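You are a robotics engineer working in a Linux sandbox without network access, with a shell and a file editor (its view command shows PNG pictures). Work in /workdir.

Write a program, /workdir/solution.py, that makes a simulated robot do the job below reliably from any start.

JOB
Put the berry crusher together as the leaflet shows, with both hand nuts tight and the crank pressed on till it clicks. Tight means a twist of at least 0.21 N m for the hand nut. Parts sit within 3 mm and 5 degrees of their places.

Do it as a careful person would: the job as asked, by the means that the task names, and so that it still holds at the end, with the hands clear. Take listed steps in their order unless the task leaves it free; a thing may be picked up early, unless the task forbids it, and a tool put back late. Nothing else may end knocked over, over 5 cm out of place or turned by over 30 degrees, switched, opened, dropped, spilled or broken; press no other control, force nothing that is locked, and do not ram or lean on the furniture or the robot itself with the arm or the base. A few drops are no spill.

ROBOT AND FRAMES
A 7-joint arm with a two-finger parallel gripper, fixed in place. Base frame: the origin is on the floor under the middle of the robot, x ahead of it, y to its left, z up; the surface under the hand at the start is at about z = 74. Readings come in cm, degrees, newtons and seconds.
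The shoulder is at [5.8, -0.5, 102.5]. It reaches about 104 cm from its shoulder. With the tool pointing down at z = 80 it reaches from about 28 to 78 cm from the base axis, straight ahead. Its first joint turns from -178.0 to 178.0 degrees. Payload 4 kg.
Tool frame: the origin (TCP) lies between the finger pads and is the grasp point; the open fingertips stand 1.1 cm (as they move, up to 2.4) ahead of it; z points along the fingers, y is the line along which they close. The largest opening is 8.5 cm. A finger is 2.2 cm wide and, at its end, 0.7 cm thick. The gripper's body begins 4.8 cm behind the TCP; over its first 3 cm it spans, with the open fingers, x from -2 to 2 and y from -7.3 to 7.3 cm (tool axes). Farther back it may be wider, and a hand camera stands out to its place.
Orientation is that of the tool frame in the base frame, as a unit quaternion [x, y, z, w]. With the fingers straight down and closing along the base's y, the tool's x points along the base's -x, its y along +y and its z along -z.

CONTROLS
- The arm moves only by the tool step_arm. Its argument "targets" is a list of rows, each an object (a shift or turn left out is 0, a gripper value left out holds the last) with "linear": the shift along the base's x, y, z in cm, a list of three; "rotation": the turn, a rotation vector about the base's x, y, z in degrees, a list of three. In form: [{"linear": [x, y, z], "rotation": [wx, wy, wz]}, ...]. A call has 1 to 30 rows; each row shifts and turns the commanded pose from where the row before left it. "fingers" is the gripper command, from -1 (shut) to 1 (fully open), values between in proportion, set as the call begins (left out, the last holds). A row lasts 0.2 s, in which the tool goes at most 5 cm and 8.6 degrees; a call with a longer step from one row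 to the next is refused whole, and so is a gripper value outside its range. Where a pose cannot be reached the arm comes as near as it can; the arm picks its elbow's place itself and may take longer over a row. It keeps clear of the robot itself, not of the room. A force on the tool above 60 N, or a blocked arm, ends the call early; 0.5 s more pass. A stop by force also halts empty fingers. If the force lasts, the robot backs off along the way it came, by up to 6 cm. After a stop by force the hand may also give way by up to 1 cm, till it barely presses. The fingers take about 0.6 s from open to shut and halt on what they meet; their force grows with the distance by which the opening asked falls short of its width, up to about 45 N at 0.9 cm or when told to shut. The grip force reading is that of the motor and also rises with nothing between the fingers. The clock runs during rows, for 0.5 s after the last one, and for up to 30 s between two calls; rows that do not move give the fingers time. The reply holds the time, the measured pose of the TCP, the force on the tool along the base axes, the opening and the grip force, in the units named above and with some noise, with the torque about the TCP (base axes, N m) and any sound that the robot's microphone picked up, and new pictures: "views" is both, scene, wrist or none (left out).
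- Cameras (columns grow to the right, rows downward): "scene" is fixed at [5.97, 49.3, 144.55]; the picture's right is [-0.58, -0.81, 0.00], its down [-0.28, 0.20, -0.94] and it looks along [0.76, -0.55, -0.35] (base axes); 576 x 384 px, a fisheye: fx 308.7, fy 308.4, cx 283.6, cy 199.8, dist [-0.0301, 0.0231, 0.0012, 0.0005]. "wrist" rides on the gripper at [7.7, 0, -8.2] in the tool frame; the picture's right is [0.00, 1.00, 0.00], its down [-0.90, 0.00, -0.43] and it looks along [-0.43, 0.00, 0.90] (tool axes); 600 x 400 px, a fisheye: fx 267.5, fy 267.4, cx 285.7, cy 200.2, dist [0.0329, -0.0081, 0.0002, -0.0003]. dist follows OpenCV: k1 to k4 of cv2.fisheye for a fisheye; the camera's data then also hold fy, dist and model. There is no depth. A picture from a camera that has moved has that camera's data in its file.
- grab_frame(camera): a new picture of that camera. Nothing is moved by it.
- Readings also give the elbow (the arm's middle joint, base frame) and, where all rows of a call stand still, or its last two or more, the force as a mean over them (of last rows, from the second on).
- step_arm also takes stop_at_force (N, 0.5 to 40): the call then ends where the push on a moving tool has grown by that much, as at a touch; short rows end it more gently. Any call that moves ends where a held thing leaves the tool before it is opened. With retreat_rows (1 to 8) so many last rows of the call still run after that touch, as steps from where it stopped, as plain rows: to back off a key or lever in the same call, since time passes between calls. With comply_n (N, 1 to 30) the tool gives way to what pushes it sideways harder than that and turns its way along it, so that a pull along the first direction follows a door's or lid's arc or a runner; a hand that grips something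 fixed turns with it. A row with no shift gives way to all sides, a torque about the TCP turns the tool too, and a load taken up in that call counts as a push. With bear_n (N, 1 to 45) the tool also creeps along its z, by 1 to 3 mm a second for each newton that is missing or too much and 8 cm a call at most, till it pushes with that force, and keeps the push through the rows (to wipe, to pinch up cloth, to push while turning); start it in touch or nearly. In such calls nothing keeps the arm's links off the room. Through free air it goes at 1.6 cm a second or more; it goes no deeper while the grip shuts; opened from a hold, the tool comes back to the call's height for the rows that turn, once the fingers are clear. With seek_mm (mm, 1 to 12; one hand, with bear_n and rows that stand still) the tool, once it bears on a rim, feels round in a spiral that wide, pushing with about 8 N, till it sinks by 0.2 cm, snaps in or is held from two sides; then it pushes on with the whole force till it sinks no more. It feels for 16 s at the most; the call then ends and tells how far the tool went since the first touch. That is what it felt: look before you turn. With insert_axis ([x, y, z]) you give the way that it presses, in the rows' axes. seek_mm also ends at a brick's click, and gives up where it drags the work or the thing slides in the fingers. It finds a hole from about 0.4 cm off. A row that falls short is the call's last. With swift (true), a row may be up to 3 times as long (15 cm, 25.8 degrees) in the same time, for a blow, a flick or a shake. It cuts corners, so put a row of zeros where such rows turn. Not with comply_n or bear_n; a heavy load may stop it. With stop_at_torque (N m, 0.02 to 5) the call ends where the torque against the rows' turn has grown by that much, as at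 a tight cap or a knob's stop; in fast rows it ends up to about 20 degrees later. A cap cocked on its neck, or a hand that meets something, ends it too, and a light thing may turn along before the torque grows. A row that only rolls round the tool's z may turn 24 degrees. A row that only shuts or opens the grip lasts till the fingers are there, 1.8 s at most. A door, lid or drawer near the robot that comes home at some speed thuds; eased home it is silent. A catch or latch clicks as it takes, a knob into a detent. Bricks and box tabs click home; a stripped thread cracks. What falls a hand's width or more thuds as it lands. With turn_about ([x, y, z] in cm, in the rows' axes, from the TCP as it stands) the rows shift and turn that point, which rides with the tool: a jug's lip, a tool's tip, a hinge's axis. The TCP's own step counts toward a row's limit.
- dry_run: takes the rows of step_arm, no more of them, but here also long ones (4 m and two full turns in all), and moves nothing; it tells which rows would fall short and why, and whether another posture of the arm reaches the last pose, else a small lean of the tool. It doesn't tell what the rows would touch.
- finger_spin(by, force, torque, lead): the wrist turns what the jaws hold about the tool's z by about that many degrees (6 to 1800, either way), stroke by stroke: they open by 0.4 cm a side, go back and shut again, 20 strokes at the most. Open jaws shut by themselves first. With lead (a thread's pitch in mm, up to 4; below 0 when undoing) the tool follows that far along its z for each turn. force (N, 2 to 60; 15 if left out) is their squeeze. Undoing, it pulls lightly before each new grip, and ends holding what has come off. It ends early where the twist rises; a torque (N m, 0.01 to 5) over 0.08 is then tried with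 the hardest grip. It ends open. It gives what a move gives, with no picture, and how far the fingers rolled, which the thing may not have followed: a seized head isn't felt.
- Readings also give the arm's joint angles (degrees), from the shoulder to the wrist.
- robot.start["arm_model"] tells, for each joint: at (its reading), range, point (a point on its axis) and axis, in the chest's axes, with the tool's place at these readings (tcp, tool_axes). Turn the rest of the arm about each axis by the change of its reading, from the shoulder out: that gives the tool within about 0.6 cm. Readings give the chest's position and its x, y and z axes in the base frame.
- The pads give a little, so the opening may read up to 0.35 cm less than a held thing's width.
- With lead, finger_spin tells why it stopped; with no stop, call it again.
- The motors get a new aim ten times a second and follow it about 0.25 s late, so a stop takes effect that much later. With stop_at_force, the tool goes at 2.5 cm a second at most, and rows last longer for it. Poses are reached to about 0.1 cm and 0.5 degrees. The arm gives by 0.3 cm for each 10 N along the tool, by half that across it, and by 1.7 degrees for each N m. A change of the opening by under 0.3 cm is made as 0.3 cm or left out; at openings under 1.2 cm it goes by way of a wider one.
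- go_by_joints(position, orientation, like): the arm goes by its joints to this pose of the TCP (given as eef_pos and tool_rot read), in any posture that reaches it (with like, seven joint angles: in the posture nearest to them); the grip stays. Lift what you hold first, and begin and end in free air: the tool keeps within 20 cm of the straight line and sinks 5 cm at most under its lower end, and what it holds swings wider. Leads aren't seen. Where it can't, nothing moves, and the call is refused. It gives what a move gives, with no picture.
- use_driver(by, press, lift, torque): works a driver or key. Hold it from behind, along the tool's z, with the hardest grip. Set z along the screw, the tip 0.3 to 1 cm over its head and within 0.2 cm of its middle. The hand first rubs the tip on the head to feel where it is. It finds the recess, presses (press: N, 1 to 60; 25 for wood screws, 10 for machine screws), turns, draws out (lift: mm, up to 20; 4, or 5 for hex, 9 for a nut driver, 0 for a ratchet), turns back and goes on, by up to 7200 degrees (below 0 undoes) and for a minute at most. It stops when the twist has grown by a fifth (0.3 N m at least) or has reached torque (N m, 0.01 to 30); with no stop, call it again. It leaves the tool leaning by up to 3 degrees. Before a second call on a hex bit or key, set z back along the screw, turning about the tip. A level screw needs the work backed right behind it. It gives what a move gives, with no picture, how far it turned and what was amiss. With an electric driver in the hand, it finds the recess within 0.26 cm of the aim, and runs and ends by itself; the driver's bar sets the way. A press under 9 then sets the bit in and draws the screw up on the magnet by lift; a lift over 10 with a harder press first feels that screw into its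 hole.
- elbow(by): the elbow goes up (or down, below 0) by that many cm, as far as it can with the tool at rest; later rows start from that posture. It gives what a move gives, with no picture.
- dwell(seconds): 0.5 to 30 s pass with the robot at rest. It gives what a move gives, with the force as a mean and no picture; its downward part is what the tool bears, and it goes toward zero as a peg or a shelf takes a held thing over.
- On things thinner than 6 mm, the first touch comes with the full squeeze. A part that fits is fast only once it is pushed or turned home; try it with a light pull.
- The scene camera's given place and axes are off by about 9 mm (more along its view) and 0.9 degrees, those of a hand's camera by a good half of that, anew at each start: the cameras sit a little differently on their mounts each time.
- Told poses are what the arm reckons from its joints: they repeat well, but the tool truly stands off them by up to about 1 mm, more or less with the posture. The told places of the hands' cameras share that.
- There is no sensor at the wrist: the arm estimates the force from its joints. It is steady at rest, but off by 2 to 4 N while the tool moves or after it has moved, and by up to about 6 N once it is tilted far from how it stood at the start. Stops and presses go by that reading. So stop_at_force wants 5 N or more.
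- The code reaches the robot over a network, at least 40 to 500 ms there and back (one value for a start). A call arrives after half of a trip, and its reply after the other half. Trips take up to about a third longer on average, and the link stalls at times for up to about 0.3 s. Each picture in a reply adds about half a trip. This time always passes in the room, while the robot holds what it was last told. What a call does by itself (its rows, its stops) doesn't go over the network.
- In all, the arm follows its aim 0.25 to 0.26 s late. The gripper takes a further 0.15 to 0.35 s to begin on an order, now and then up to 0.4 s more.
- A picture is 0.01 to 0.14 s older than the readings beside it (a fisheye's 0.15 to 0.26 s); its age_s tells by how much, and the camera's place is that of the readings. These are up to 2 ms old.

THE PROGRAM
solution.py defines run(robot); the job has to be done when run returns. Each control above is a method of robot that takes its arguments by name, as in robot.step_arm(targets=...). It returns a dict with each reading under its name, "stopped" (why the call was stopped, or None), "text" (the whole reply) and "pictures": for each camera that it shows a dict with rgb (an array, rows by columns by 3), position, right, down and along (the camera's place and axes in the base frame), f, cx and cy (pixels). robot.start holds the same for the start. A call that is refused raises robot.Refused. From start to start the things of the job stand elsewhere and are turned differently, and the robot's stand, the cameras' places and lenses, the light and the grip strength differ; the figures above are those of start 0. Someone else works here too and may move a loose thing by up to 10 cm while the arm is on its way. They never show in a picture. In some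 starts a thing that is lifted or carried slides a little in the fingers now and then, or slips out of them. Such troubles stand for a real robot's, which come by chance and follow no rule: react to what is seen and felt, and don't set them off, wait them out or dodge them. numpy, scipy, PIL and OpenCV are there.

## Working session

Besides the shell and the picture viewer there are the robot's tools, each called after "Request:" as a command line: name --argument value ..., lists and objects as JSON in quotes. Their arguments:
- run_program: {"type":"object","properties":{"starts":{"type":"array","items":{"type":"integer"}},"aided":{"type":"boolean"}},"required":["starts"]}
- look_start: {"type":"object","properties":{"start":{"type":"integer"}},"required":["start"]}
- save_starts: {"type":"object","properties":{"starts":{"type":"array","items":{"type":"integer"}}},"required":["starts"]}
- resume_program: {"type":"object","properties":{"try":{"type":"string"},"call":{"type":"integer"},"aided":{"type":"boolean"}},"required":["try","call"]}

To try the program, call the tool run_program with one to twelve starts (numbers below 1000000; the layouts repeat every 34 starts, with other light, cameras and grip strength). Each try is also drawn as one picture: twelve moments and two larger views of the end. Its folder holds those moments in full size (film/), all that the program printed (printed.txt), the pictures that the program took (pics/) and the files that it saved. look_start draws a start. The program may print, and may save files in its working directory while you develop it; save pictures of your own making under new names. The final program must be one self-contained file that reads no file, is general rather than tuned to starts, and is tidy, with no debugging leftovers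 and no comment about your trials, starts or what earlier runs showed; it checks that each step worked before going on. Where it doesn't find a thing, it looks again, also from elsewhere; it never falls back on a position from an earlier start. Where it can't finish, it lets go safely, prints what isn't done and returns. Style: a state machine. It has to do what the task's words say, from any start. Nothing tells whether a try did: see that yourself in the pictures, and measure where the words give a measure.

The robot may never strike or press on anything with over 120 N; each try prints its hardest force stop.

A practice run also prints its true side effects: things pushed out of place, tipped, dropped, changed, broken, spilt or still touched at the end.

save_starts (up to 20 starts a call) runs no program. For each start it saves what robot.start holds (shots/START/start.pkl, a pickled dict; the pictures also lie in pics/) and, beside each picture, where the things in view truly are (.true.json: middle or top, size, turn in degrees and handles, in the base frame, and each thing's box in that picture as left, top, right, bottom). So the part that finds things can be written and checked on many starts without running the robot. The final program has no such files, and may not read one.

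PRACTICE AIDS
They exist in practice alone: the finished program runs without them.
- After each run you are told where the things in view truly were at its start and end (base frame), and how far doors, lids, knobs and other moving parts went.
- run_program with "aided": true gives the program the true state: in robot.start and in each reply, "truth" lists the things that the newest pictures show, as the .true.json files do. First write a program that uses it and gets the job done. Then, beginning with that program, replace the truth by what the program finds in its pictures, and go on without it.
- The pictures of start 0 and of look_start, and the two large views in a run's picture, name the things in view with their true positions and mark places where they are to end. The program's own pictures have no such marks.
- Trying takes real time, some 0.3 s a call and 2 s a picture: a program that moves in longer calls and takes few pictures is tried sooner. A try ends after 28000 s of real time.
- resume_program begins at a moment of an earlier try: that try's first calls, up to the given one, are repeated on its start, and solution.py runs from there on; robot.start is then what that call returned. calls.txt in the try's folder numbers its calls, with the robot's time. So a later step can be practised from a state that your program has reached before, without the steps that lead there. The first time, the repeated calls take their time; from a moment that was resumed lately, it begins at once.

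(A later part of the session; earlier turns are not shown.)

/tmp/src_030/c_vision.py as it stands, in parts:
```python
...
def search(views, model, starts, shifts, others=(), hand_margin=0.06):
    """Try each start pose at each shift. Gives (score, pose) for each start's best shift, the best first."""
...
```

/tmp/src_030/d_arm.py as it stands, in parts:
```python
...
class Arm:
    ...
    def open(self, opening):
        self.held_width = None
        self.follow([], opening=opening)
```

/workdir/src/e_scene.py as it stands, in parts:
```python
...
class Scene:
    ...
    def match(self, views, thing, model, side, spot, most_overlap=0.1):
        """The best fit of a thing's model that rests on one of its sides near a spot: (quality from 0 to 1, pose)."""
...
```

```bash
cd /workdir && for d in runs/*/; do if [ -f $d/calls.txt ] && [ -f $d/printed.txt ]; then n=$(grep -o "dropped#" $d/printed.txt | wc -l); l=$(grep -o "^left [0-9]*" $d/printed.txt|cut -c6-); c=$(wc -l < $d/calls.txt); echo -n "$(basename $d|sed s/start//):$n/$l/$c  "; fi; done; echo; python3 - <<'P'
import pickle,numpy as np
for r,ns in (('035_start161',(22,23,49,50,115,116,339,340)),('035_start162',(33,34,47,48,95,96))):
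    d=pickle.load(open(f'/workdir/runs/{r}/log.pkl','rb'))
    for n in ns:
        _,name,k,rep=d['calls'][n-1]
        rows=k.get('targets',[])
        print(r,n,name,rep['t'],np.round(rep['eef_pos'],1),rep['width'],rep['grip_force'],(rep['stopped'] or '')[:150])
        if rep['stopped']: print('   ',[ (round(np.linalg.norm(x.get('linear',[0,0,0])),1),round(np.linalg.norm(x.get('rotation',[0,0,0])),1)) for x in rows[:12]])
P
```

```text
010_2:0/13/56  011_2:0/12/98  012_2:0/14/50  012_9:0/14/50  013_9:0//62  014_2:0/11/56  014_9:0/3/142  015_9:1/1/229  016_1:0/5/185  016_13:1/9/170  016_23:0/10/185  016_5:0/0/209  017_35:1/11/161  017_47:0/0/239  018_35:0/10/107  019_37:1/4/172  019_38:0/4/128  019_41:0/4/129  019_44:0/4/214  019_45:1/11/101  019_46:1/4/139  019_59:0/4/131  019_60:0/4/125  020_45:0/10/103  021_48:4/5/279  021_49:0/0/205  021_51:0/0/239  021_52:2/4/289  021_53:1/3/263  021_78:0/0/216  022_16:5/6/197  022_20:8/0/324  022_21:3/6/91  022_22:4/3/254  022_24:3/3/253  022_8:6/0/306  023_22:0/11/295  024_22:0/11/310  025_22:0/10/244  026_27:0/0/219  026_28:0/0/241  026_29:0/1/229  026_30:0/0/204  026_31:0/0/216  026_32:0/0/203  026_33:0/0/237  026_36:0/0/228  027_29:0/0/200  028_103:1/0/244  028_106:7/0/365  028_107:1/0/215  028_108:1/0/230  028_110:0//20  028_111:0/0/206  028_113:3/0/310  028_115:0/0/220  029_0:2/5/269  029_12:2/5/273  029_14:6/0/204  029_3:2/5/136  029_7:2/5/227  029_8:2/5/241  030_136:0/0/191  030_139:0/1/234  030_143:1/0/274  030_144:0/0/205  030_148:5/1/454  030_150:2/1/365  030_152:0/0/237  030_154:0/0/225  031_148:0/1/466  032_139:0/0/214  033_150:1/0/239  034_148:0/0/411  035_155:2/0/357  035_156:0/0/198  035_157:1/0/232  035_158:0/0/196  035_159:0/0/222  035_160:0/0/220  035_161:6/4/459  035_162:4/0/319  
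035_start161 22 step_arm 73.7 [ 66.2 -22.7  81.8] 1.68 2.2 
035_start161 23 step_arm 74.3 [ 66.2 -22.7  82.3] 0.0 31.9 stopped in row 1: the held thing left the tool; the commanded pose is now the measured one
    [(np.float64(2.9), np.float64(0.0)), (np.float64(2.9), np.float64(0.0)), (np.float64(2.9), np.float64(0.0)), (np.float64(2.9), np.float64(0.0)), (np.float64(2.9), np.float64(0.0)), (np.float64(2.2), np.float64(0.0)), (np.float64(2.2), np.float64(0.0)), (np.float64(1.8), np.float64(4.1)), (np.float64(1.8), np.float64(4.1)), (np.float64(1.7), np.float64(4.1)), (np.float64(1.7), np.float64(4.1)), (np.float64(1.7), np.float64(4.1))]
035_start161 49 step_arm 170.5 [ 71.9 -35.   81.6] 1.99 44.8 
035_start161 50 step_arm 172.4 [ 70.  -34.   96.1] 0.0 33.0 stopped in row 6: the held thing left the tool; the commanded pose is now the measured one
    [(np.float64(2.9), np.float64(0.0)), (np.float64(2.9), np.float64(0.0)), (np.float64(2.9), np.float64(0.0)), (np.float64(2.9), np.float64(0.0)), (np.float64(2.9), np.float64(1.5)), (np.float64(2.9), np.float64(1.5)), (np.float64(2.9), np.float64(0.0)), (np.float64(2.9), np.float64(0.0)), (np.float64(2.9), np.float64(0.0)), (np.float64(2.9), np.float64(0.0)), (np.float64(3.1), np.float64(3.0)), (np.float64(3.1), np.float64(3.0))]
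035_start161 115 step_arm 373.8 [62.6  6.2 81.7] 1.99 44.8 
035_start161 116 step_arm 376.4 [59.6 -6.6 96. ] 0.0 33.2 stopped in row 10: the held thing left the tool; the commanded pose is now the measured one
    [(np.float64(2.9), np.float64(0.0)), (np.float64(2.9), np.float64(0.0)), (np.float64(2.9), np.float64(0.0)), (np.float64(2.9), np.float64(0.0)), (np.float64(2.9), np.float64(0.0)), (np.float64(3.0), np.float64(0.6)), (np.float64(3.0), np.float64(0.6)), (np.float64(2.9), np.float64(0.6)), (np.float64(2.9), np.float64(0.6)), (np.float64(2.9), np.float64(0.6)), (np.float64(2.8), np.float64(0.6)), (np.float64(2.8), np.float64(0.6))]
035_start161 339 step_arm 1019.4 [ 44.2 -19.4  81.6] 2.6 44.5 
035_start161 340 step_arm 1022.0 [ 53.8 -10.7  96. ] 0.0 36.4 stopped in row 10: the held thing left the tool; the commanded pose is now the measured one
    [(np.float64(2.9), np.float64(0.0)), (np.float64(2.9), np.float64(0.0)), (np.float64(2.9), np.float64(0.0)), (np.float64(2.9), np.float64(0.0)), (np.float64(2.9), np.float64(0.0)), (np.float64(2.6), np.float64(2.2)), (np.float64(2.7), np.float64(2.2)), (np.float64(2.7), np.float64(2.2)), (np.float64(2.8), np.float64(2.2)), (np.float64(2.9), np.float64(2.2)), (np.float64(2.9), np.float64(2.2)), (np.float64(3.0), np.float64(2.2))]
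035_start162 33 step_arm 109.9 [74.6  5.1 81.6] 1.99 37.7 
035_start162 34 step_arm 111.7 [74.4  5.  95.7] 0.0 27.5 stopped in row 6: the held thing left the tool; the commanded pose is now the measured one
    [(np.float64(2.9), np.float64(0.0)), (np.float64(2.9), np.float64(0.0)), (np.float64(2.9), np.float64(0.0)), (np.float64(2.9), np.float64(0.5)), (np.float64(2.9), np.float64(2.0)), (np.float64(2.9), np.float64(2.5)), (np.float64(2.9), np.float64(0.0)), (np.float64(2.9), np.float64(0.0)), (np.float64(1.9), np.float64(7.3)), (np.float64(1.9), np.float64(7.3)), (np.float64(1.9), np.float64(7.3)), (np.float64(1.9), np.float64(7.3))]
035_start162 47 step_arm 176.7 [ 48.8 -17.8  81.6] 1.99 38.4 
035_start162 48 step_arm 179.5 [ 55.4 -16.5  96. ] 0.0 30.6 stopped in row 11: the held thing left the tool; the commanded pose is now the measured one
    [(np.float64(2.9), np.float64(0.0)), (np.float64(2.9), np.float64(0.0)), (np.float64(2.9), np.float64(0.0)), (np.float64(2.9), np.float64(0.0)), (np.float64(2.9), np.float64(0.0)), (np.float64(1.3), np.float64(7.3)), (np.float64(1.3), np.float64(7.3)), (np.float64(1.4), np.float64(7.3)), (np.float64(1.4), np.float64(7.3)), (np.float64(1.4), np.float64(7.3)), (np.float64(1.4), np.float64(7.3)), (np.float64(1.4), np.float64(7.3))]
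035_start162 95 step_arm 338.8 [73.5  1.2 82.7] 1.99 37.8 
035_start162 96 step_arm 343.6 [66.1  2.6 95.9] 0.0 27.4 stopped in row 21: the held thing left the tool; the commanded pose is now the measured one
    [(np.float64(3.3), np.float64(0.0)), (np.float64(3.3), np.float64(0.0)), (np.float64(3.3), np.float64(0.0)), (np.float64(3.3), np.float64(0.5)), (np.float64(2.5), np.float64(0.5)), (np.float64(2.5), np.float64(0.0)), (np.float64(2.5), np.float64(0.0)), (np.float64(0.1), np.float64(7.3)), (np.float64(0.1), np.float64(7.3)), (np.float64(0.1), np.float64(7.3)), (np.float64(0.1), np.float64(7.3)), (np.float64(0.1), np.float64(7.3))]
```

```bash
cd /workdir && cat > /tmp/drops.py <<'P'
import glob,re,numpy as np
for f in sorted(glob.glob('runs/*/log.txt')):
    if f<'runs/016': continue
    L=open(f).read().splitlines(); 
    for i,l in enumerate(L):
        m=re.match(r'> dropped #(\d+) t=\d+ (.*)',l)
        if not m: continue
        prov=any('PROVOKED' in x for x in L[i-3:i]); last=None; found=None; n=0
        for x in L[i+1:]:
            if x.startswith('> choose') or x.startswith('> finish'): break
            if x.startswith('> look_for'): n+=1
            if x.startswith('  found'):
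                a=re.search(r'last \[(.*?)\]',x); last=np.array(a.group(1).split(),float) if a and last is None else last
                a=re.findall(r'array\(\[(.*?)\]\)',x); found=[np.array(v.split(','),float) for v in a] if a else None
        if last is not None:
            print(f.split('/')[1],m.group(1),m.group(2),'P' if prov else 'real','from',last.round(0),'h %.0f'%(last[2]-74),'looks',n,'->',None if not found else ('d %.1f'%np.linalg.norm((found[0]-last)[:2]),'z %.1f'%(found[0][2]-74),found[1].round(1).tolist()))
P
python3 /tmp/drops.py | sort -k3,3 -s
```

```text
Traceback (most recent call last):
  File "/tmp/drops.py", line 16, in <module>
    print(f.split('/')[1],m.group(1),m.group(2),'P' if prov else 'real','from',last.round(0),'h %.0f'%(last[2]-74),'looks',n,'->',None if not found else ('d %.1f'%np.linalg.norm((found[0]-last)[:2]),'z %.1f'%(found[0][2]-74),found[1].round(1).tolist()))
                                                                                                                                                                                                                                 ~~~~~^^^
IndexError: list index out of range
```

```bash
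cd /workdir && sed -i 's/found\[1\].round(1).tolist()/found[-1].round(1).tolist()/' /tmp/drops.py && python3 /tmp/drops.py | sort -k3,3 -s | sed 's/_start/_/' | awk '!s[$2 $3 $6 $7 $8]++'
```

```text
016_13 32 bearing real from [ 54. -50.  79.] h 5 looks 1 -> ('d 0.1', 'z 1.8', [53.6, -50.1, 75.8])
017_35 53 bearing real from [ 75. -20.  89.] h 15 looks 1 -> ('d 4.6', 'z 1.6', [70.4, -18.0, 75.6])
019_37 61 bearing real from [75. 21. 88.] h 14 looks 1 -> ('d 0.1', 'z 1.7', [-0.0, 0.0, 1.0])
019_45 55 bearing real from [58. 14. 89.] h 15 looks 4 -> ('d 3.7', 'z 1.6', [-0.0, 1.0, 0.0])
021_48 20 bearing real from [64. 11. 80.] h 6 looks 1 -> ('d 0.0', 'z 1.8', [0.0, -0.0, 1.0])
021_48 56 bearing real from [ 64. -23.  80.] h 6 looks 2 -> ('d 10.8', 'z 1.8', [0.0, -0.0, 1.0])
022_16 22 bearing P from [ 51. -15.  81.] h 7 looks 1 -> ('d 4.7', 'z 1.0', [1.0, -0.0, 0.0])
022_16 36 bearing P from [51.  6. 87.] h 13 looks 1 -> ('d 6.7', 'z 1.4', [-1.0, -0.0, -0.2])
022_16 78 bearing P from [66. 17. 87.] h 13 looks 1 -> ('d 8.4', 'z 1.0', [-1.0, -0.0, 0.0])
022_16 113 bearing P from [67. 32. 87.] h 13 looks 1 -> ('d 12.4', 'z 1.0', [-1.0, -0.0, 0.0])
022_16 173 bearing real from [73. 14. 89.] h 15 looks 1 -> ('d 3.9', 'z 1.0', [-1.0, -0.0, 0.0])
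022_20 23 bearing P from [ 63. -18.  81.] h 7 looks 1 -> ('d 0.5', 'z 1.7', [0.0, 0.0, 1.0])
022_20 37 bearing real from [ 63. -17.  80.] h 6 looks 1 -> ('d 0.5', 'z 1.7', [-0.0, 0.0, 1.0])
022_20 63 bearing P from [63. 17. 81.] h 7 looks 1 -> ('d 3.4', 'z 1.0', [1.0, -0.0, 0.0])
022_20 80 bearing P from [62. 32. 87.] h 13 looks 1 -> ('d 10.7', 'z 1.0', [-1.0, -0.0, 0.0])
022_20 99 bearing P from [ 53. -11.  81.] h 7 looks 1 -> ('d 1.1', 'z 1.7', [0.0, 0.0, 1.0])
022_20 174 bearing real from [61. 25. 94.] h 20 looks 1 -> ('d 5.3', 'z 1.0', [1.0, -0.0, 0.0])
022_21 24 bearing P from [45.  8. 87.] h 13 looks 1 -> ('d 5.1', 'z 1.0', [-1.0, -0.0, 0.0])
022_21 41 bearing P from [ 43. -12.  81.] h 7 looks 1 -> ('d 4.6', 'z 1.6', [0.0, -1.0, 0.0])
022_21 60 bearing P from [ 44. -23.  81.] h 7 looks 1 -> ('d 2.4', 'z 1.0', [1.0, -0.0, 0.0])
022_22 25 bearing P from [ 39. -12.  81.] h 7 looks 1 -> ('d 2.5', 'z 1.0', [-1.0, -0.0, 0.0])
022_22 40 bearing P from [36.  5. 87.] h 13 looks 1 -> ('d 8.1', 'z 1.5', [0.0, -1.0, 0.0])
022_22 61 bearing P from [52. 14. 87.] h 13 looks 1 -> ('d 5.6', 'z 1.0', [1.0, -0.0, 0.0])
022_22 76 bearing P from [43. 14. 87.] h 13 looks 1 -> ('d 9.0', 'z 1.5', [1.0, 0.2, -0.0])
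022_24 40 bearing P from [36. 17. 87.] h 13 looks 1 -> ('d 3.5', 'z 1.5', [-1.0, -0.3, 0.0])
022_24 60 bearing P from [50. -7. 87.] h 13 looks 1 -> ('d 12.4', 'z 1.6', [0.0, -1.0, 0.0])
022_24 90 bearing P from [46. -8. 81.] h 7 looks 1 -> ('d 2.9', 'z 1.0', [-1.0, -0.0, 0.0])
022_8 23 bearing P from [44. 19. 87.] h 13 looks 1 -> ('d 0.2', 'z 1.6', [-0.0, -0.0, 1.0])
022_8 49 bearing P from [41. -6. 81.] h 7 looks 1 -> ('d 1.1', 'z 1.6', [0.0, 0.0, 1.0])
022_8 86 bearing P from [77.  0. 81.] h 7 looks 1 -> ('d 3.9', 'z 0.9', [1.0, 0.0, 0.0])
022_8 105 bearing P from [60. 47. 87.] h 13 looks 1 -> ('d 8.0', 'z 1.6', [-1.0, 0.2, 0.2])
028_103 43 bearing real from [ 52. -11.  94.] h 20 looks 1 -> ('d 2.3', 'z 1.7', [-0.0, 0.0, 1.0])
028_106 20 bearing real from [48. -3. 80.] h 6 looks 1 -> ('d 2.8', 'z 0.9', [-1.0, -0.0, 0.0])
028_106 57 bearing real from [ 73. -20.  90.] h 16 looks 1 -> ('d 3.0', 'z 1.6', [0.0, -0.0, 1.0])
028_106 109 bearing real from [ 57. -23.  80.] h 6 looks 1 -> ('d 0.5', 'z 1.6', [-0.0, -0.0, 1.0])
028_106 124 bearing real from [ 56. -23.  89.] h 15 looks 1 -> ('d 1.0', 'z 1.5', [0.0, -1.0, 0.0])
028_106 154 bearing real from [ 56. -22.  78.] h 4 looks 1 -> ('d 0.2', 'z 1.6', [0.0, -0.0, 1.0])
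028_113 57 bearing real from [66.  0. 94.] h 20 looks 1 -> ('d 14.9', 'z 1.0', [1.0, -0.0, 0.0])
028_113 83 bearing real from [ 58. -10.  94.] h 20 looks 1 -> ('d 8.1', 'z 1.5', [0.0, -1.0, 0.0])
029_14 43 bearing real from [ 64. -23.  92.] h 18 looks 1 -> ('d 0.1', 'z 1.7', [-0.0, 0.0, 1.0])
029_3 47 bearing real from [51. -8. 94.] h 20 looks 1 -> ('d 1.3', 'z 1.7', [0.0, -0.0, 1.0])
030_143 52 bearing real from [56. 17. 94.] h 20 looks 1 -> ('d 3.1', 'z 0.9', [1.0, 0.0, 0.0])
030_150 56 bearing real from [64.  7. 94.] h 20 looks 1 -> ('d 4.4', 'z 1.7', [-0.0, -0.0, 1.0])
035_155 66 bearing real from [62. -7. 94.] h 20 looks 1 -> ('d 11.2', 'z 1.7', [-0.0, -0.0, 1.0])
035_155 95 bearing real from [ 61. -17.  92.] h 18 looks 1 -> ('d 5.5', 'z 1.6', [-0.0, 1.0, 0.0])
035_157 46 bearing real from [ 44. -22.  90.] h 16 looks 1 -> ('d 2.4', 'z 1.0', [-1.0, -0.0, 0.0])
035_161 23 bearing real from [ 66. -23.  80.] h 6 looks 1 -> ('d 2.9', 'z 1.0', [1.0, -0.0, 0.0])
035_161 50 bearing real from [ 70. -34.  94.] h 20 looks 1 -> ('d 3.8', 'z 1.8', [-0.0, 0.0, 1.0])
035_161 116 bearing real from [60. -7. 94.] h 20 looks 4 -> ('d 18.3', 'z 1.8', [0.0, -0.0, 1.0])
035_162 34 bearing real from [74.  5. 94.] h 20 looks 1 -> ('d 5.5', 'z 1.6', [-0.0, 1.0, 0.0])
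035_162 48 bearing real from [ 55. -16.  94.] h 20 looks 1 -> ('d 2.1', 'z 1.7', [-0.0, 0.0, 1.0])
035_162 96 bearing real from [67.  3. 93.] h 19 looks 2 -> ('d 16.6', 'z 1.7', [0.0, 0.0, -1.0])
035_162 148 bearing real from [48. -4. 80.] h 6 looks 1 -> ('d 0.1', 'z 1.7', [0.0, 0.0, 1.0])
019_46 67 board real from [54. 21. 81.] h 7 looks 1 -> ('d 0.4', 'z 3.6', [0.0, -0.0, 1.0])
028_106 193 board real from [64. 38. 82.] h 8 looks 1 -> ('d 0.1', 'z 3.5', [-0.0, -0.0, 1.0])
028_107 68 board real from [57. 18. 82.] h 8 looks 1 -> ('d 0.0', 'z 3.6', [0.0, -0.0, 1.0])
029_0 67 board P from [45. 37. 85.] h 11 looks 1 -> ('d 2.8', 'z 5.5', [0.7, -0.7, 0.3])
029_0 86 board P from [47. 41. 89.] h 15 looks 1 -> ('d 5.1', 'z 3.8', [0.9, 0.3, 0.1])
029_12 69 board P from [54. 20. 87.] h 13 looks 1 -> ('d 2.7', 'z 2.8', [-1.0, -0.0, 0.0])
029_12 88 board P from [52. 25. 90.] h 16 looks 1 -> ('d 4.2', 'z 3.3', [-1.0, 0.0, 0.0])
029_14 80 board P from [54. 32. 93.] h 19 looks 1 -> ('d 0.4', 'z 3.5', [-0.0, 0.0, 1.0])
029_14 106 board P from [54. 36. 92.] h 18 looks 1 -> ('d 0.6', 'z 3.5', [-0.0, 0.0, 1.0])
029_3 88 board P from [53. 34. 93.] h 19 looks 1 -> ('d 2.4', 'z 3.9', [-0.8, 0.0, 0.6])
029_7 72 board P from [15. 46. 90.] h 16 looks 4 -> ('d 41.5', 'z 2.8', [0.5, -0.1, 0.9])
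029_7 112 board P from [13. 50. 92.] h 18 looks 1 -> ('d 4.8', 'z 0.2', [1.0, 0.0, 0.0])
029_8 71 board P from [45. 46. 93.] h 19 looks 1 -> ('d 4.9', 'z 0.2', [1.0, 0.0, 0.0])
029_8 87 board P from [45. 50. 93.] h 19 looks 2 -> ('d 8.5', 'z 2.4', [0.9, -0.3, 0.3])
030_148 68 board real from [60.  7. 93.] h 19 looks 1 -> ('d 2.4', 'z 0.2', [-1.0, -0.0, 0.0])
030_148 106 board real from [48. 14. 95.] h 21 looks 1 -> ('d 11.7', 'z 0.2', [-1.0, -0.0, 0.0])
035_161 168 board real from [47. 28. 92.] h 18 looks 1 -> ('d 7.0', 'z 0.8', [-1.0, 0.0, 0.0])
035_161 197 board real from [43. 22. 78.] h 4 looks 1 -> ('d 1.1', 'z 0.8', [-1.0, 0.0, 0.0])
028_108 211 crank real from [53.  6. 83.] h 9 looks 1 -> ('d 0.0', 'z 5.5', [0.0, -0.0, 1.0])
030_148 353 crank real from [ 39. -66.  83.] h 9 looks 21 -> None
030_150 198 crank real from [ 50. -54.  84.] h 10 looks 1 -> ('d 0.3', 'z 5.5', [0.0, 0.0, 1.0])
033_150 214 crank real from [ 50. -54.  84.] h 10 looks 1 -> ('d 0.5', 'z 5.8', [0.2, 0.0, 1.0])
029_14 155 drive roller P from [ 57. -32.  89.] h 15 looks 1 -> ('d 0.5', 'z 3.8', [0.0, -0.1, 1.0])
028_113 276 hopper real from [59. 26. 92.] h 18 looks 1 -> ('d 0.3', 'z 3.6', [-0.0, 0.0, 1.0])
029_14 184 hopper P from [51. 12. 89.] h 15 looks 1 -> ('d 0.5', 'z 3.6', [0.0, -0.0, 1.0])
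029_14 132 idle roller P from [ 49. -31.  93.] h 19 looks 1 -> ('d 0.1', 'z 3.2', [0.0, 0.0, 1.0])
021_48 159 keeper real from [ 48. -16.  79.] h 5 looks 1 -> ('d 5.4', 'z 1.3', [0.1, 0.0, -1.0])
021_48 245 keeper real from [ 49. -18.  94.] h 20 looks 6 -> None
021_52 176 keeper real from [ 58. -25.  90.] h 16 looks 1 -> ('d 1.8', 'z 1.0', [0.0, -0.0, 1.0])
022_20 237 keeper P from [ 69. -12.  80.] h 6 looks 1 -> ('d 1.9', 'z 1.0', [-0.0, 0.0, 1.0])
022_20 263 keeper P from [73. 26. 80.] h 6 looks 1 -> ('d 1.4', 'z 1.0', [0.0, 0.0, -1.0])
022_8 195 keeper P from [68. -5. 80.] h 6 looks 1 -> ('d 3.1', 'z 0.9', [0.0, -0.0, -1.0])
022_8 210 keeper P from [45.  7. 86.] h 12 looks 1 -> ('d 6.4', 'z 0.8', [1.0, -0.0, 0.0])
028_106 254 keeper real from [76.  5. 79.] h 5 looks 1 -> ('d 2.4', 'z 0.9', [0.0, -0.0, -1.0])
030_148 180 keeper real from [ 67. -14.  91.] h 17 looks 1 -> ('d 1.4', 'z 1.0', [1.0, 0.0, -0.1])
030_148 255 keeper real from [58.  2. 79.] h 5 looks 1 -> ('d 3.1', 'z 0.9', [0.0, -0.0, -1.0])
021_53 206 nut real from [64. -8. 97.] h 23 looks 10 -> None
035_161 340 nut real from [ 54. -11.  94.] h 20 looks 21 -> None
```

```bash
cd /workdir && ls runs/021_start53 runs/021_start48; cat runs/021_start53/printed.txt | cut -c1-600; cat runs/021_start48/printed.txt | cut -c1-600; dev/lg 021_start53 195 215;  dev/lg 021_start48 238 260
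```

```text
runs/021_start48:
calls.txt
film
film.png
log.pkl
log.txt
pics
printed.txt
solution.py

runs/021_start53:
calls.txt
film
film.png
log.pkl
log.txt
pics
printed.txt
solution.py
Stopped: finding the nut did not work in 9 tries. Not fitted: nut, hopper, crank
left 3 cpu 91 unscrew#199(nut) unjam#201(nut) back_off#202(nut) back_off#204(nut) dropped#206(nut) look_for#207(nut) look_for#213(nut) look_for#219(nut) look_for#223(nut) look_for#236(nut) look_for#239(nut) look_for#243(nut) look_for#245(nut) look_for#258(nut) look_for#261(nut)
Stopped: finding the keeper did not work in 9 tries. Not fitted: keeper, nut, nut, hopper, crank
left 5 cpu 171 dropped#20(bearing) look_for#21(bearing) dropped#56(bearing) look_for#57(bearing) look_for#63(bearing) slid#114(board 0.73 4) slid#138(drive roller 0.22 0) dropped#159(keeper) look_for#160(keeper) slid#174(keeper 1.65 18) set_aside#174(keeper) look_for#181(keeper) slid#195(keeper 1.58 20) set_aside#195(keeper) slid#197(keeper 0.01 0) look_for#203(keeper) look_for#213(keeper) dropped#245(keeper) look_for#246(keeper) look_for#248(keeper) look_for#252(keeper) look_for#258(keeper) look_for#274(keeper) look_for#277(keeper)
 #195 finger_spin {by: 720, force: 15, torque: 0.35, lead: 1.25} 0 z 90.39 F [0.26, 0.18, -0.1] Tz 0.11 w 3.87 g 0.1 | fingers rolled: 720.0 / strokes: 5
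 left 0.62 off [-0.11 0.06 -0.62] [ 1.2 -0.9 179.6]
> tighten #196 t=770 nut
 #197 finger_spin {by: 720, force: 15, torque: 0.35, lead: 1.25} 0 z 90.30 F [0.16, -1.64, -1.52] Tz 0.05 w 3.87 g 0.1 | fingers rolled: 720.0 / strokes: 5
 left 0.52 off [-0.02 0.15 -0.52] [ 0.6 -1.8 179.6]
> tighten #198 t=831 nut
 #199 finger_spin {by: 720, force: 15, torque: 0.35, lead: 1.25} 0 z 90.35 F [-0.32, -0.34, -2.17] Tz -0.01 w 3.87 g 0.0 | the twist at the wrist rose to the torque ask fingers rolled: 11.0 / strokes: 2 / stopped: the twist at the wrist rose to the torque asked for
 left 0.58 off [-0.04 -0.03 -0.58] [ 0.7 0.5 21.1]
> unscrew #199 t=853 nut
 #200 finger_spin {by: -1800, force: 30, lead: -1.25} 0 z 90.66 F [0.85, 0.6, -0.79] Tz 0.08 w 3.87 g 0.3 | fingers rolled: -741.0 / strokes: 6
 #201 {fingers: -1.0} 1 z 90.66 F [0.84, 0.62, -0.71] Tz 0.08 w 2.59 g 38.5 |
> unjam #201 t=924 nut
> back_off #202 t=930 nut
 #203 {saf: 25} 4 z 90.70 F [0.2, -0.8, 0.5] Tz 0.16 w 2.59 g 38.8 | stopped in row 4: the arm was blocked; the co stops so far: 1
> back_off #204 t=935 nut
 #205 {saf: 25} 4 z 91.11 F [2.2, -1.1, -3.5] Tz 0.08 w 2.59 g 38.3 | stopped in row 4: the arm was blocked; the co stops so far: 2
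 #206 {views: wrist} 7 z 99.35 F [1.0, 0.4, -5.7] Tz -0.03 w 0.0 g 31.4 | stopped in row 4: the held thing left the too stops so far: 2
> dropped #206 t=940 nut
 #207 {fingers: 0.0} 1 z 99.44 F [0.23, -0.49, 0.34] Tz 0.14 w 4.22 g 0.1 | stops so far: 2
> look_for #207 t=941 nut
 found (array([ 60.82, -10.82, 75.22]), array([ 0.97, -0. , 0.24]), 0) last [64.43 -8.15 97.04] cpu 1.8
> examine #209 t=948 nut
 found None last [64.43 -8.15 97.04] cpu 8.1
> look_for #213 t=967 nut
 found (array([ 68.55, -16.86, 75.27]), array([-0., -0., 1.]), 35) last [64.43 -8.15 97.04] cpu 2.1
> examine #215 t=982 nut
 found None last [64.43 -8.15 97.04] cpu 8.1
 q 0.63 [ 49.31 -14.56 78.65] -16.0
 #243 {fingers: -1.0} 1 z 79.96 F [-3.94, 0.88, -0.16] Tz -0.33 w 1.79 g 29.8 |
 gripped [ 0.07 -0. 0.01] [-0. 0. 0.] w 1.79 [0.68 0.46 0.65]
 #245 {views: none} 30 z 95.94 F [-4.4, 0.5, -1.3] Tz -0.38 w 0.0 g 24.0 | stopped in row 14: the held thing left the to heard: thud
> dropped #245 t=854 keeper
 #246 {fingers: 0.0} 1 z 95.94 F [-3.77, 1.42, -1.25] Tz -0.3 w 4.29 g 0.1 | heard: thud
> look_for #246 t=855 keeper
 found None last [ 48.53 -17.74 94.45] cpu 1.5
> look_for #248 t=863 keeper
 found None last [ 48.53 -17.74 94.45] cpu 0.3
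> look_for #252 t=879 keeper
 found (array([ 43.04, -34.19, 75.01]), array([0., 0., 1.]), 0) last [ 48.53 -17.74 94.45] cpu 1.2
> examine #254 t=887 keeper
 found None last [ 48.53 -17.74 94.45] cpu 8.2
> look_for #258 t=908 keeper
 found (array([ 43.01, -62.26, 75.02]), array([ 0., -0., -1.]), -179) last [ 48.53 -17.74 94.45] cpu 7.3
```

```bash
cd /workdir && cat dev/multi.py; cat src/b_models.py
```

```text
"""multi.py RUN:n ... : zoomed pictures round the lost/current thing, with overlay of all boards"""
import sys; args=sys.argv[1:]; sys.argv=sys.argv[:1]
exec(open('/workdir/dev/show.py').read())
ims=[];lab=[];cache={}
for a in args:
    if a.startswith('-'): continue
    run,n=a.split(':'); run=run[:3]+'_start'+run[4:]
    if run not in cache: cache[run]=load_log(run)
    d,L=cache[run]; n=list(L)[int(n)] if n.startswith('-') else min(L,key=lambda k:abs(k-int(n)))
    e=L[n]; sc=scene_at(e)
    items=[(t.model,t.pose) for t in sc.things[2:] if t.pose is not None] if '-o' in args else []
    im=overlay(e['view'],items,2)
    ims.append(cv2.resize(im[100:700,250:950],None,fx=0.85,fy=0.85,interpolation=cv2.INTER_AREA)); lab.append('%s %d %s'%(run,n,e['state']))
mont(ims,3,labels=lab)
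# ---------------------------------------------------------- the kit's shapes
# The frame's axes: x from the chute's low end to the back, y to the left, z up from the table.
# A loose part's origin is the middle of its foot; a roller's and the crank's lie on their axis.

WALL_Y, WALL_TOP = 5.3, 11.2
NOTCH_X, NOTCH_FLOOR = 2.35, 7.82
GROOVE_X, GROOVE_FLOOR = 5.5, 5.65
SHAFT_Z, STUD_TOP = 9.65, 13.4
THREAD_PITCH, THREAD_TURNS = 0.125, 6
SIGNS = (1, -1)
CORNERS = tuple(itertools.product(SIGNS, SIGNS))


def frame_model():
    solids = [('green', box(-8.47, 8.47, -8.55, 8.55, 0, 0.82)),
              ('steel', prism([(-10, 2.05), (6.02, 5.0), (6.02, 4.8), (-10, 1.85)], 1, -4.6, 4.6))]
    for sy in SIGNS:
        solids += [('green', mirrored(b, 1, sy)) for b in (
            box(-7.98, 7.98, 4.6, 6, 0.82, 5.72), box(-5.23, 5.23, 4.6, 6, 5.72, NOTCH_FLOOR),
            box(-1.05, 1.05, 4.6, 6, NOTCH_FLOOR, WALL_TOP))]
        solids.append(('steel', lathe([(0.4, WALL_TOP), (0.4, 13.25), (0.3, STUD_TOP)], 2, (0, sy * WALL_Y), 12)))
    for sx, sy in CORNERS:
        solids += [('green', mirrored(b, sx, sy)) for b in (
            box(3.65, 5.23, 4.6, 6, NOTCH_FLOOR, WALL_TOP), box(5.23, 5.77, 5.23, 6, 5.72, WALL_TOP),
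            box(5.77, 7.98, 4.6, 6, 5.72, WALL_TOP))]
        solids.append(('steel', lathe([(0.4, WALL_TOP), (0.4, 12.27), (0.2, 12.7)], 2, (sx * 6.9, sy * WALL_Y), 12)))
        solids.append(('steel', lathe([(0.58, 0.82), (0.58, 1.3)], 2, (sx * 6.8, sy * 7.39), 6)))
    return Model(solids, step=0.4)


def bearing_model():
    solids = [('brass', prism([(-1.16, 0), (1.16, 0), (1.26, 0.16), (1.26, 1.15), (-1.26, 1.15), (-1.26, 0.16)],
                              0, -0.71, 0.71))]
    cheek = prism([(0.66, 1.15), (1.26, 1.15), (1.26, 3.42), (0.84, 3.42), (0.66, 2.93)], 0, -0.75, 0.75)
    flange = prism([(0.88, 0), (1, 0), (1, 3.42), (0.75, 3.42), (0.75, 0.45)], 1, 0.84, 1.58)
    solids += [('brass', mirrored(cheek, 1, sy)) for sy in SIGNS]
    return Model(solids + [('brass', mirrored(flange, sx, sy)) for sx, sy in CORNERS], step=0.17)


def board_model():
    return Model([('white', box(-0.225, 0.225, -5.17, 5.17, 0, 5.55))], step=0.3, least=16)


def roller_model(colour, long_end):
    shaft = [(0.5, -long_end), (0.6, 0.15 - long_end), (0.6, 8.0), (0.5, 8.15)]
    return Model([(colour, lathe([(2.19, -4.16), (2.19, 4.16)], 1)), ('steel', lathe(shaft, 1))], step=0.35)


def keeper_model():
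    feet = [('steel', mirrored(box(-0.7, 0.7, 1.85, 2.9, 0, 0.8), 1, sy)) for sy in SIGNS]
    holes = [((0, 0, 1.9), Z, 0.46), ((0, 0, 0.8), -Z, 0.46)]
    return Model([('steel', box(-0.9, 0.9, -4.59, 4.59, 0.8, 1.9))] + feet, holes, step=0.25, polished=True)


def nut_model():
    lobe = np.vstack([lathe([(0.42, 1.38), (0.42, 2.6)], 2, (0.955, 0), 16),
                      prism([(0, 0), (0.863, 0.627), (0.863, -0.627)], 2, 1.38, 2.6)])
    lobes = [('black', lobe @ rot(Z * 72 * k)) for k in range(5)]
    return Model([('brass', lathe([(0.85, 0), (0.85, 1.38)]))] + lobes, step=0.17)


def hopper_model():
    solids = []
    for s in SIGNS:
        solids += [('red', v) for v in (
            mirrored(prism([(-5.3, 0.7), (5.3, 0.7), (8.5, 7.2), (-8.5, 7.2)], 1, 3.5, 3.8), 1, s),
            mirrored(prism([(5, 0.7), (5.3, 0.7), (8.5, 7.2), (8.2, 7.2)], 1, -3.5, 3.5), s, 1),
            mirrored(box(5.05, 7.97, -6.38, 6.38, 0, 0.7), s, 1))]
    return Model(solids, [((sx * 6.9, sy * WALL_Y, 0.7), Z, 0.47) for sx, sy in CORNERS], step=0.45)


def crank_model():
    """The bore opens toward +y, the arm hangs down and the handle points toward -y."""
    handle = [(0.7, -1.4), (1.0, -3.75), (0.97, -4.9), (0.58, -5.4)]
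    return Model([('red', lathe([(1.3, -1.4), (1.3, 1.4)], 1)), ('red', box(-0.735, 0.735, -1.4, -0.65, -6.5, 0)),
                  ('wood', lathe(handle, 1, (0, -5.7)))], [((0, 1.4, 0), Y, 0.78)], step=0.22)


def cradle_model():
    solids = [('wood', box(-6.17, 6.17, -6.15, 6.15, 0, 0.6))]
    for sy in SIGNS:
        solids += [('wood', mirrored(b, 1, sy)) for b in (
            box(-6.17, 6.17, 4.8, 6, 0.6, 2.6), box(-3.07, 3.07, 4.8, 6, 2.6, 3.6),
            box(4.53, 6.17, 4.8, 6, 2.6, 3.6), box(-6.17, -4.53, 4.8, 6, 2.6, 3.6))]
    return Model(solids, step=0.5)


def rest_model():
    return Model([('wood', b) for b in (
        box(-3, 3, -3.4, 2.55, 0, 0.8), box(-2.38, 2.38, -0.47, 1.35, 0.8, 7), box(-2, 2, -3.35, -1.75, 0.8, 1.8),
        box(1.39, 2.38, -0.47, 1.35, 7, 7.8), box(-2.38, -1.39, -0.47, 1.35, 7, 7.8))], step=0.35)


def stand_model():
    return Model([('wood', box(-3.7, 3.7, -4.47, 4.47, 0, 2.4))], step=0.4)


def leaflet_model():
    sheet = prism([(0, 0), (14.5, 26.3), (14.8, 26.1), (0.3, 0)], 1, -21, 21)
    return Model([('white', sheet)], step=1.2)


def group_model(*members):
    """One model from several (model, pose) pairs."""
    return Model([(colour, apply(T, v)) for model, T in members for colour, v in model.solids], step=0.4)


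# --------------------------------------------------------------- the gripper

FULL_OPENING = 8.5


def fingertip(width):
    """How far the fingertips stand ahead of the tool's origin; they swing on an arc."""
    return math.sqrt(5.75 ** 2 - (width / 2 - 0.55) ** 2) - 3.27


def pad_solids(width):
    tip = fingertip(width)
    outline = [(s * x, tip - back) for s in SIGNS for x, back in ((1.1, 3.85), (1.1, 0.48), (0.6, 0))]
    return [('black', mirrored(prism(outline, 1, width / 2, width / 2 + 0.67), 1, s)) for s in SIGNS]


@functools.lru_cache(maxsize=None)
def pads_model(width):
    return Model(pad_solids(width), step=0.15)


@functools.lru_cache(maxsize=None)
def linkage_model(width):
    """The hand without its pads, and without the camera."""
    half, tip, shut = width / 2, fingertip(width), 1 - width / FULL_OPENING
    knuckle = (6.9 - 0.7 * shut, -8.7 + 2.4 * shut)
    back = prism([(half + 0.67, tip - 0.5), (half + 1.35, tip - 1.1), (half + 1.9, tip - 4), (half + 0.67, tip - 4)],
                 0, -0.8, 0.8)
    links = prism([(half + 0.1, tip - 3.9), (half + 1.6, tip - 3.6), (half + 3.2, tip - 4.9), knuckle, (4.3, -10),
                   (0.7, -8)], 0, -2, 2)
    solids = [('black', mirrored(v, 1, s)) for v in (back, links) for s in SIGNS]
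    return Model(solids + [('black', box(-2, 2, -3, 3, -10, -6.2))], step=0.8)


@functools.lru_cache(maxsize=None)
def hand_points(width):
    """Points on the skin of the whole hand, in the tool frame."""
    housing = Model([('black', v) for v in (
        lathe([(4.2, -9), (4.6, -14), (4.6, -30)], 2, sides=12), box(-6.2, -3, -2.5, 2.5, -13.5, -7.8),
        box(3, 9.2, -4.6, 4.6, -18, -12), prism([(6.4, -8.6), (9.6, -7.2), (11, -10), (8, -12), (3, -12)], 1, -3, 3))],
        step=1.3)
    pads = Model(pad_solids(width), step=0.45)
    return np.vstack([p for m in (housing, linkage_model(width), pads) for p in (m.points, m.face_points, m.vertices)])
```

```bash
cd /workdir && ls runs/021_start48/pics | tail -32 | tr '\n' ' '; python3 - <<'P'
import pickle,cv2,numpy as np
d=pickle.load(open('/workdir/runs/021_start48/log.pkl','rb'))
L=[e for e in d['log'] if e['n']>=246][:8]
print([(e['n'],e['state']) for e in L])
ims=[cv2.cvtColor(e['pic']['rgb'],cv2.COLOR_RGB2BGR) for e in (L[0],L[1],L[2],L[3],L[4],L[5])]
cv2.imwrite('/tmp/a.png',np.vstack([np.hstack(ims[:3]),np.hstack(ims[3:])]))
P
```

```text
301_wrist.json 301_wrist.png 303_wrist.json 303_wrist.png 304_wrist.json 304_wrist.png 305_wrist.json 305_wrist.png 306_wrist.json 306_wrist.png 308_wrist.json 308_wrist.png 309_wrist.json 309_wrist.png 310_wrist.json 310_wrist.png 312_wrist.json 312_wrist.png 314_wrist.json 314_wrist.png 315_wrist.json 315_wrist.png 317_wrist.json 317_wrist.png 320_wrist.json 320_wrist.png 323_wrist.json 323_wrist.png 325_wrist.json 325_wrist.png 326_wrist.json 326_wrist.png [(247, 'look_for'), (248, 'look_for'), (250, 'look_for'), (252, 'look_for'), (253, 'look_for'), (254, 'look_for'), (256, 'examine'), (257, 'examine')]
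```

View /tmp/a.png

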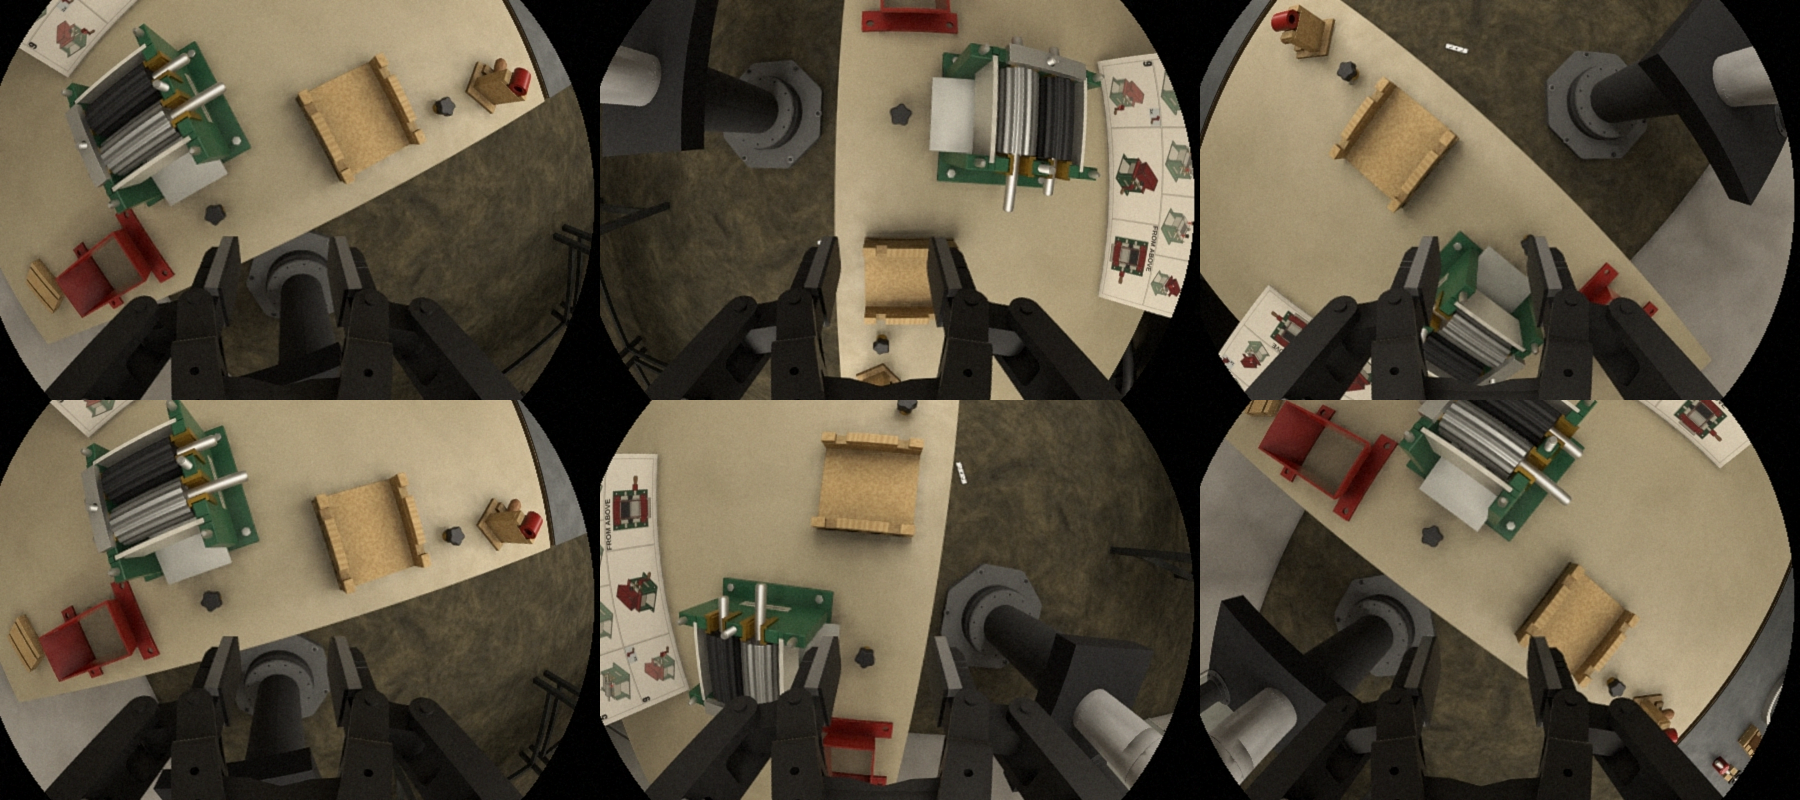

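```bash
cd /workdir && grep -H "swing" runs/035_*/log.txt | sed 's/runs.//; s/.log.txt//'; for r in 155 156 157 158 159 160 162; do grep -A1 "torque ask" runs/035_start$r/log.txt | grep -o "Tz [-0-9.]*\|rolled: [-0-9.]*\|left [-0-9.]*" | tr '\n' ' '; echo; done; dev/lg 035_start155 106 160 | cut -c1-200
```

```text
035_start155:  swing [ 0.02 -0.04 -0.01] [0.1 0.6 0. ] q 0.98
035_start156:  swing [ 0.08  0.03 -0.01] [ 0.1  0.  -0. ] q 0.97
035_start157:  swing [-0.1  -0.02 -0.01] [ 0.1  0.  -0. ] q 0.96
035_start158:  swing [-0.01  0.05 -0.01] [0.1 1.  0. ] q 0.98
035_start159:  swing [ 0.1  -0.01 -0.01] [ 0.1  0.3 -0. ] q 0.98
035_start160:  swing [ 0.01  0.04 -0.01] [ 0.1  0.1 -0. ] q 0.97
035_start162:  swing [-0.04 -0.09 -0.  ] [ 0.   0.2 -0. ] q 0.97
Tz 0.29 rolled: 11.0 left 0.04 Tz 0.24 rolled: 11.0 left -0.05 
Tz 0.02 rolled: 11.0 left 0.03 Tz 0.09 rolled: 11.0 left 0.02 
Tz -0.04 rolled: 11.0 left 0.08 Tz 0.15 rolled: 11.0 left 0.01 
Tz 0.06 rolled: 11.0 left -0.02 Tz -0.08 rolled: 11.0 left 0.05 
Tz -0.03 rolled: 11.0 left 0.02 Tz 0.01 rolled: 11.0 left 0.11 
Tz -0.07 rolled: 11.0 left -0.03 Tz -0.1 rolled: 11.0 left 0.08 
Tz 0.06 rolled: 11.0 left -0.04 Tz 0.17 rolled: 11.0 left -0.00 
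 #109 {fingers: -1.0} 1 z 76.93 F [0.08, 0.01, 0.8] Tz 0.06 w 3.4 g 28.5 |
 gripped [0.03 0. 0.12] [-0. -0. 0.] w 3.4 [0.27 0.65 0.85]
 hold slid True [-1.67 0.3 -0.62] [ -0. -31.9 0.1] [0.89 0.97 0.84] was 0.28
> set_aside #111 t=338 bearing
 hold slid False [-0. 0. 0.] [-0. 0. 0.] [0.94 0.98 0.84] was 0.94
> set_down #113 t=347 bearing
 #114 {saf: 7} 8 z 77.47 F [0.8, 1.8, -0.1] Tz 0.02 w 3.4 g 29.0 |
 left -0.37 off [-0.31 0.04 0.2 ] [ 0.1 -0.2 0.1]
> choose #116 t=352 bearing
 at [ 57. -13.62 75.56] final False up [ 0. 1. -0.] -> [0. 1. 0.] at [ 54.9 -30.61 75.54] lean 18/18 cpu 2.5
> look_for #119 t=363 bearing
 found (array([ 56.17, -14.47, 74.97]), array([1., 0., 0.]), -83) last [ 57. -13.62 75.56] cpu 3.2
> examine #122 t=377 bearing
 found (array([ 56.15, -14.49, 74.98]), array([-1., -0., 0.]), 100) last [ 57. -13.62 75.56] cpu 13.5
> choose #125 t=394 bearing
 at [ 56.15 -14.49 74.98] final False up [-1. -0. 0.] -> [-1. -0. 0.] at [ 58.63 -24.48 74.97] lean 12/12 cpu 1.1
 q 0.83 [ 56.16 -14.52 74.98] -71.0
 #131 {fingers: -1.0} 1 z 76.54 F [0.58, 0.12, -0.04] Tz 0.18 w 3.4 g 28.3 |
 gripped [-0.01 -0.01 0.01] [ 0. 0. -0.1] w 3.4 [0.7 0.94 0.85]
 hold slid False [0. 0. 0.] [0. 0. 0.] [0.67 0.93 0.87] was 0.67
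> set_down #134 t=430 bearing
 #135 {saf: 7} 8 z 76.54 F [-0.4, -0.7, -0.3] Tz 0.29 w 3.36 g 28.9 | stopped in row 8: forceg
 left 0.01 off [-0.01 0.04 -0.01] [-0.1 -0.1 0.1]
> choose #137 t=436 bearing
 at [ 57.2 -25.42 74.97] final False up [-1. -0. 0.] -> [0. 0. 1.] at [ 57.2 -25.42 73.97] lean 48/42 cpu 0.3
> look_for #140 t=445 bearing
 found (array([ 59.63, -19.19, 74.97]), array([1., 0., 0.]), 11) last [ 57.25 -25.38 74.97] cpu 2.3
> examine #147 t=467 bearing
 found (array([ 59.65, -19.25, 74.98]), array([-1., -0., 0.]), -176) last [ 57.25 -25.38 74.97] cpu 11.9
> choose #150 t=486 bearing
 at [ 59.65 -19.25 74.98] final False up [-1. -0. 0.] -> [0. 0. 1.] at [ 60.18 -19.42 73.97] lean 36/54 cpu 0.2
 q 0.81 [ 59.76 -19.22 74.98] 12.0
 #155 {fingers: -1.0} 1 z 76.63 F [-0.69, 0.21, 4.91] Tz -0.05 w 3.12 g 28.2 |
 gripped [-0.09 -0.01 0.28] [-0. -0. 0.1] w 3.12 [0.72 0.96 0.84]
 hold slid True [-0. 0. -0.18] [ 0. 0. -0.] [0.74 0.91 0.86] was 0.40
> set_down #160 t=523 bearing
```

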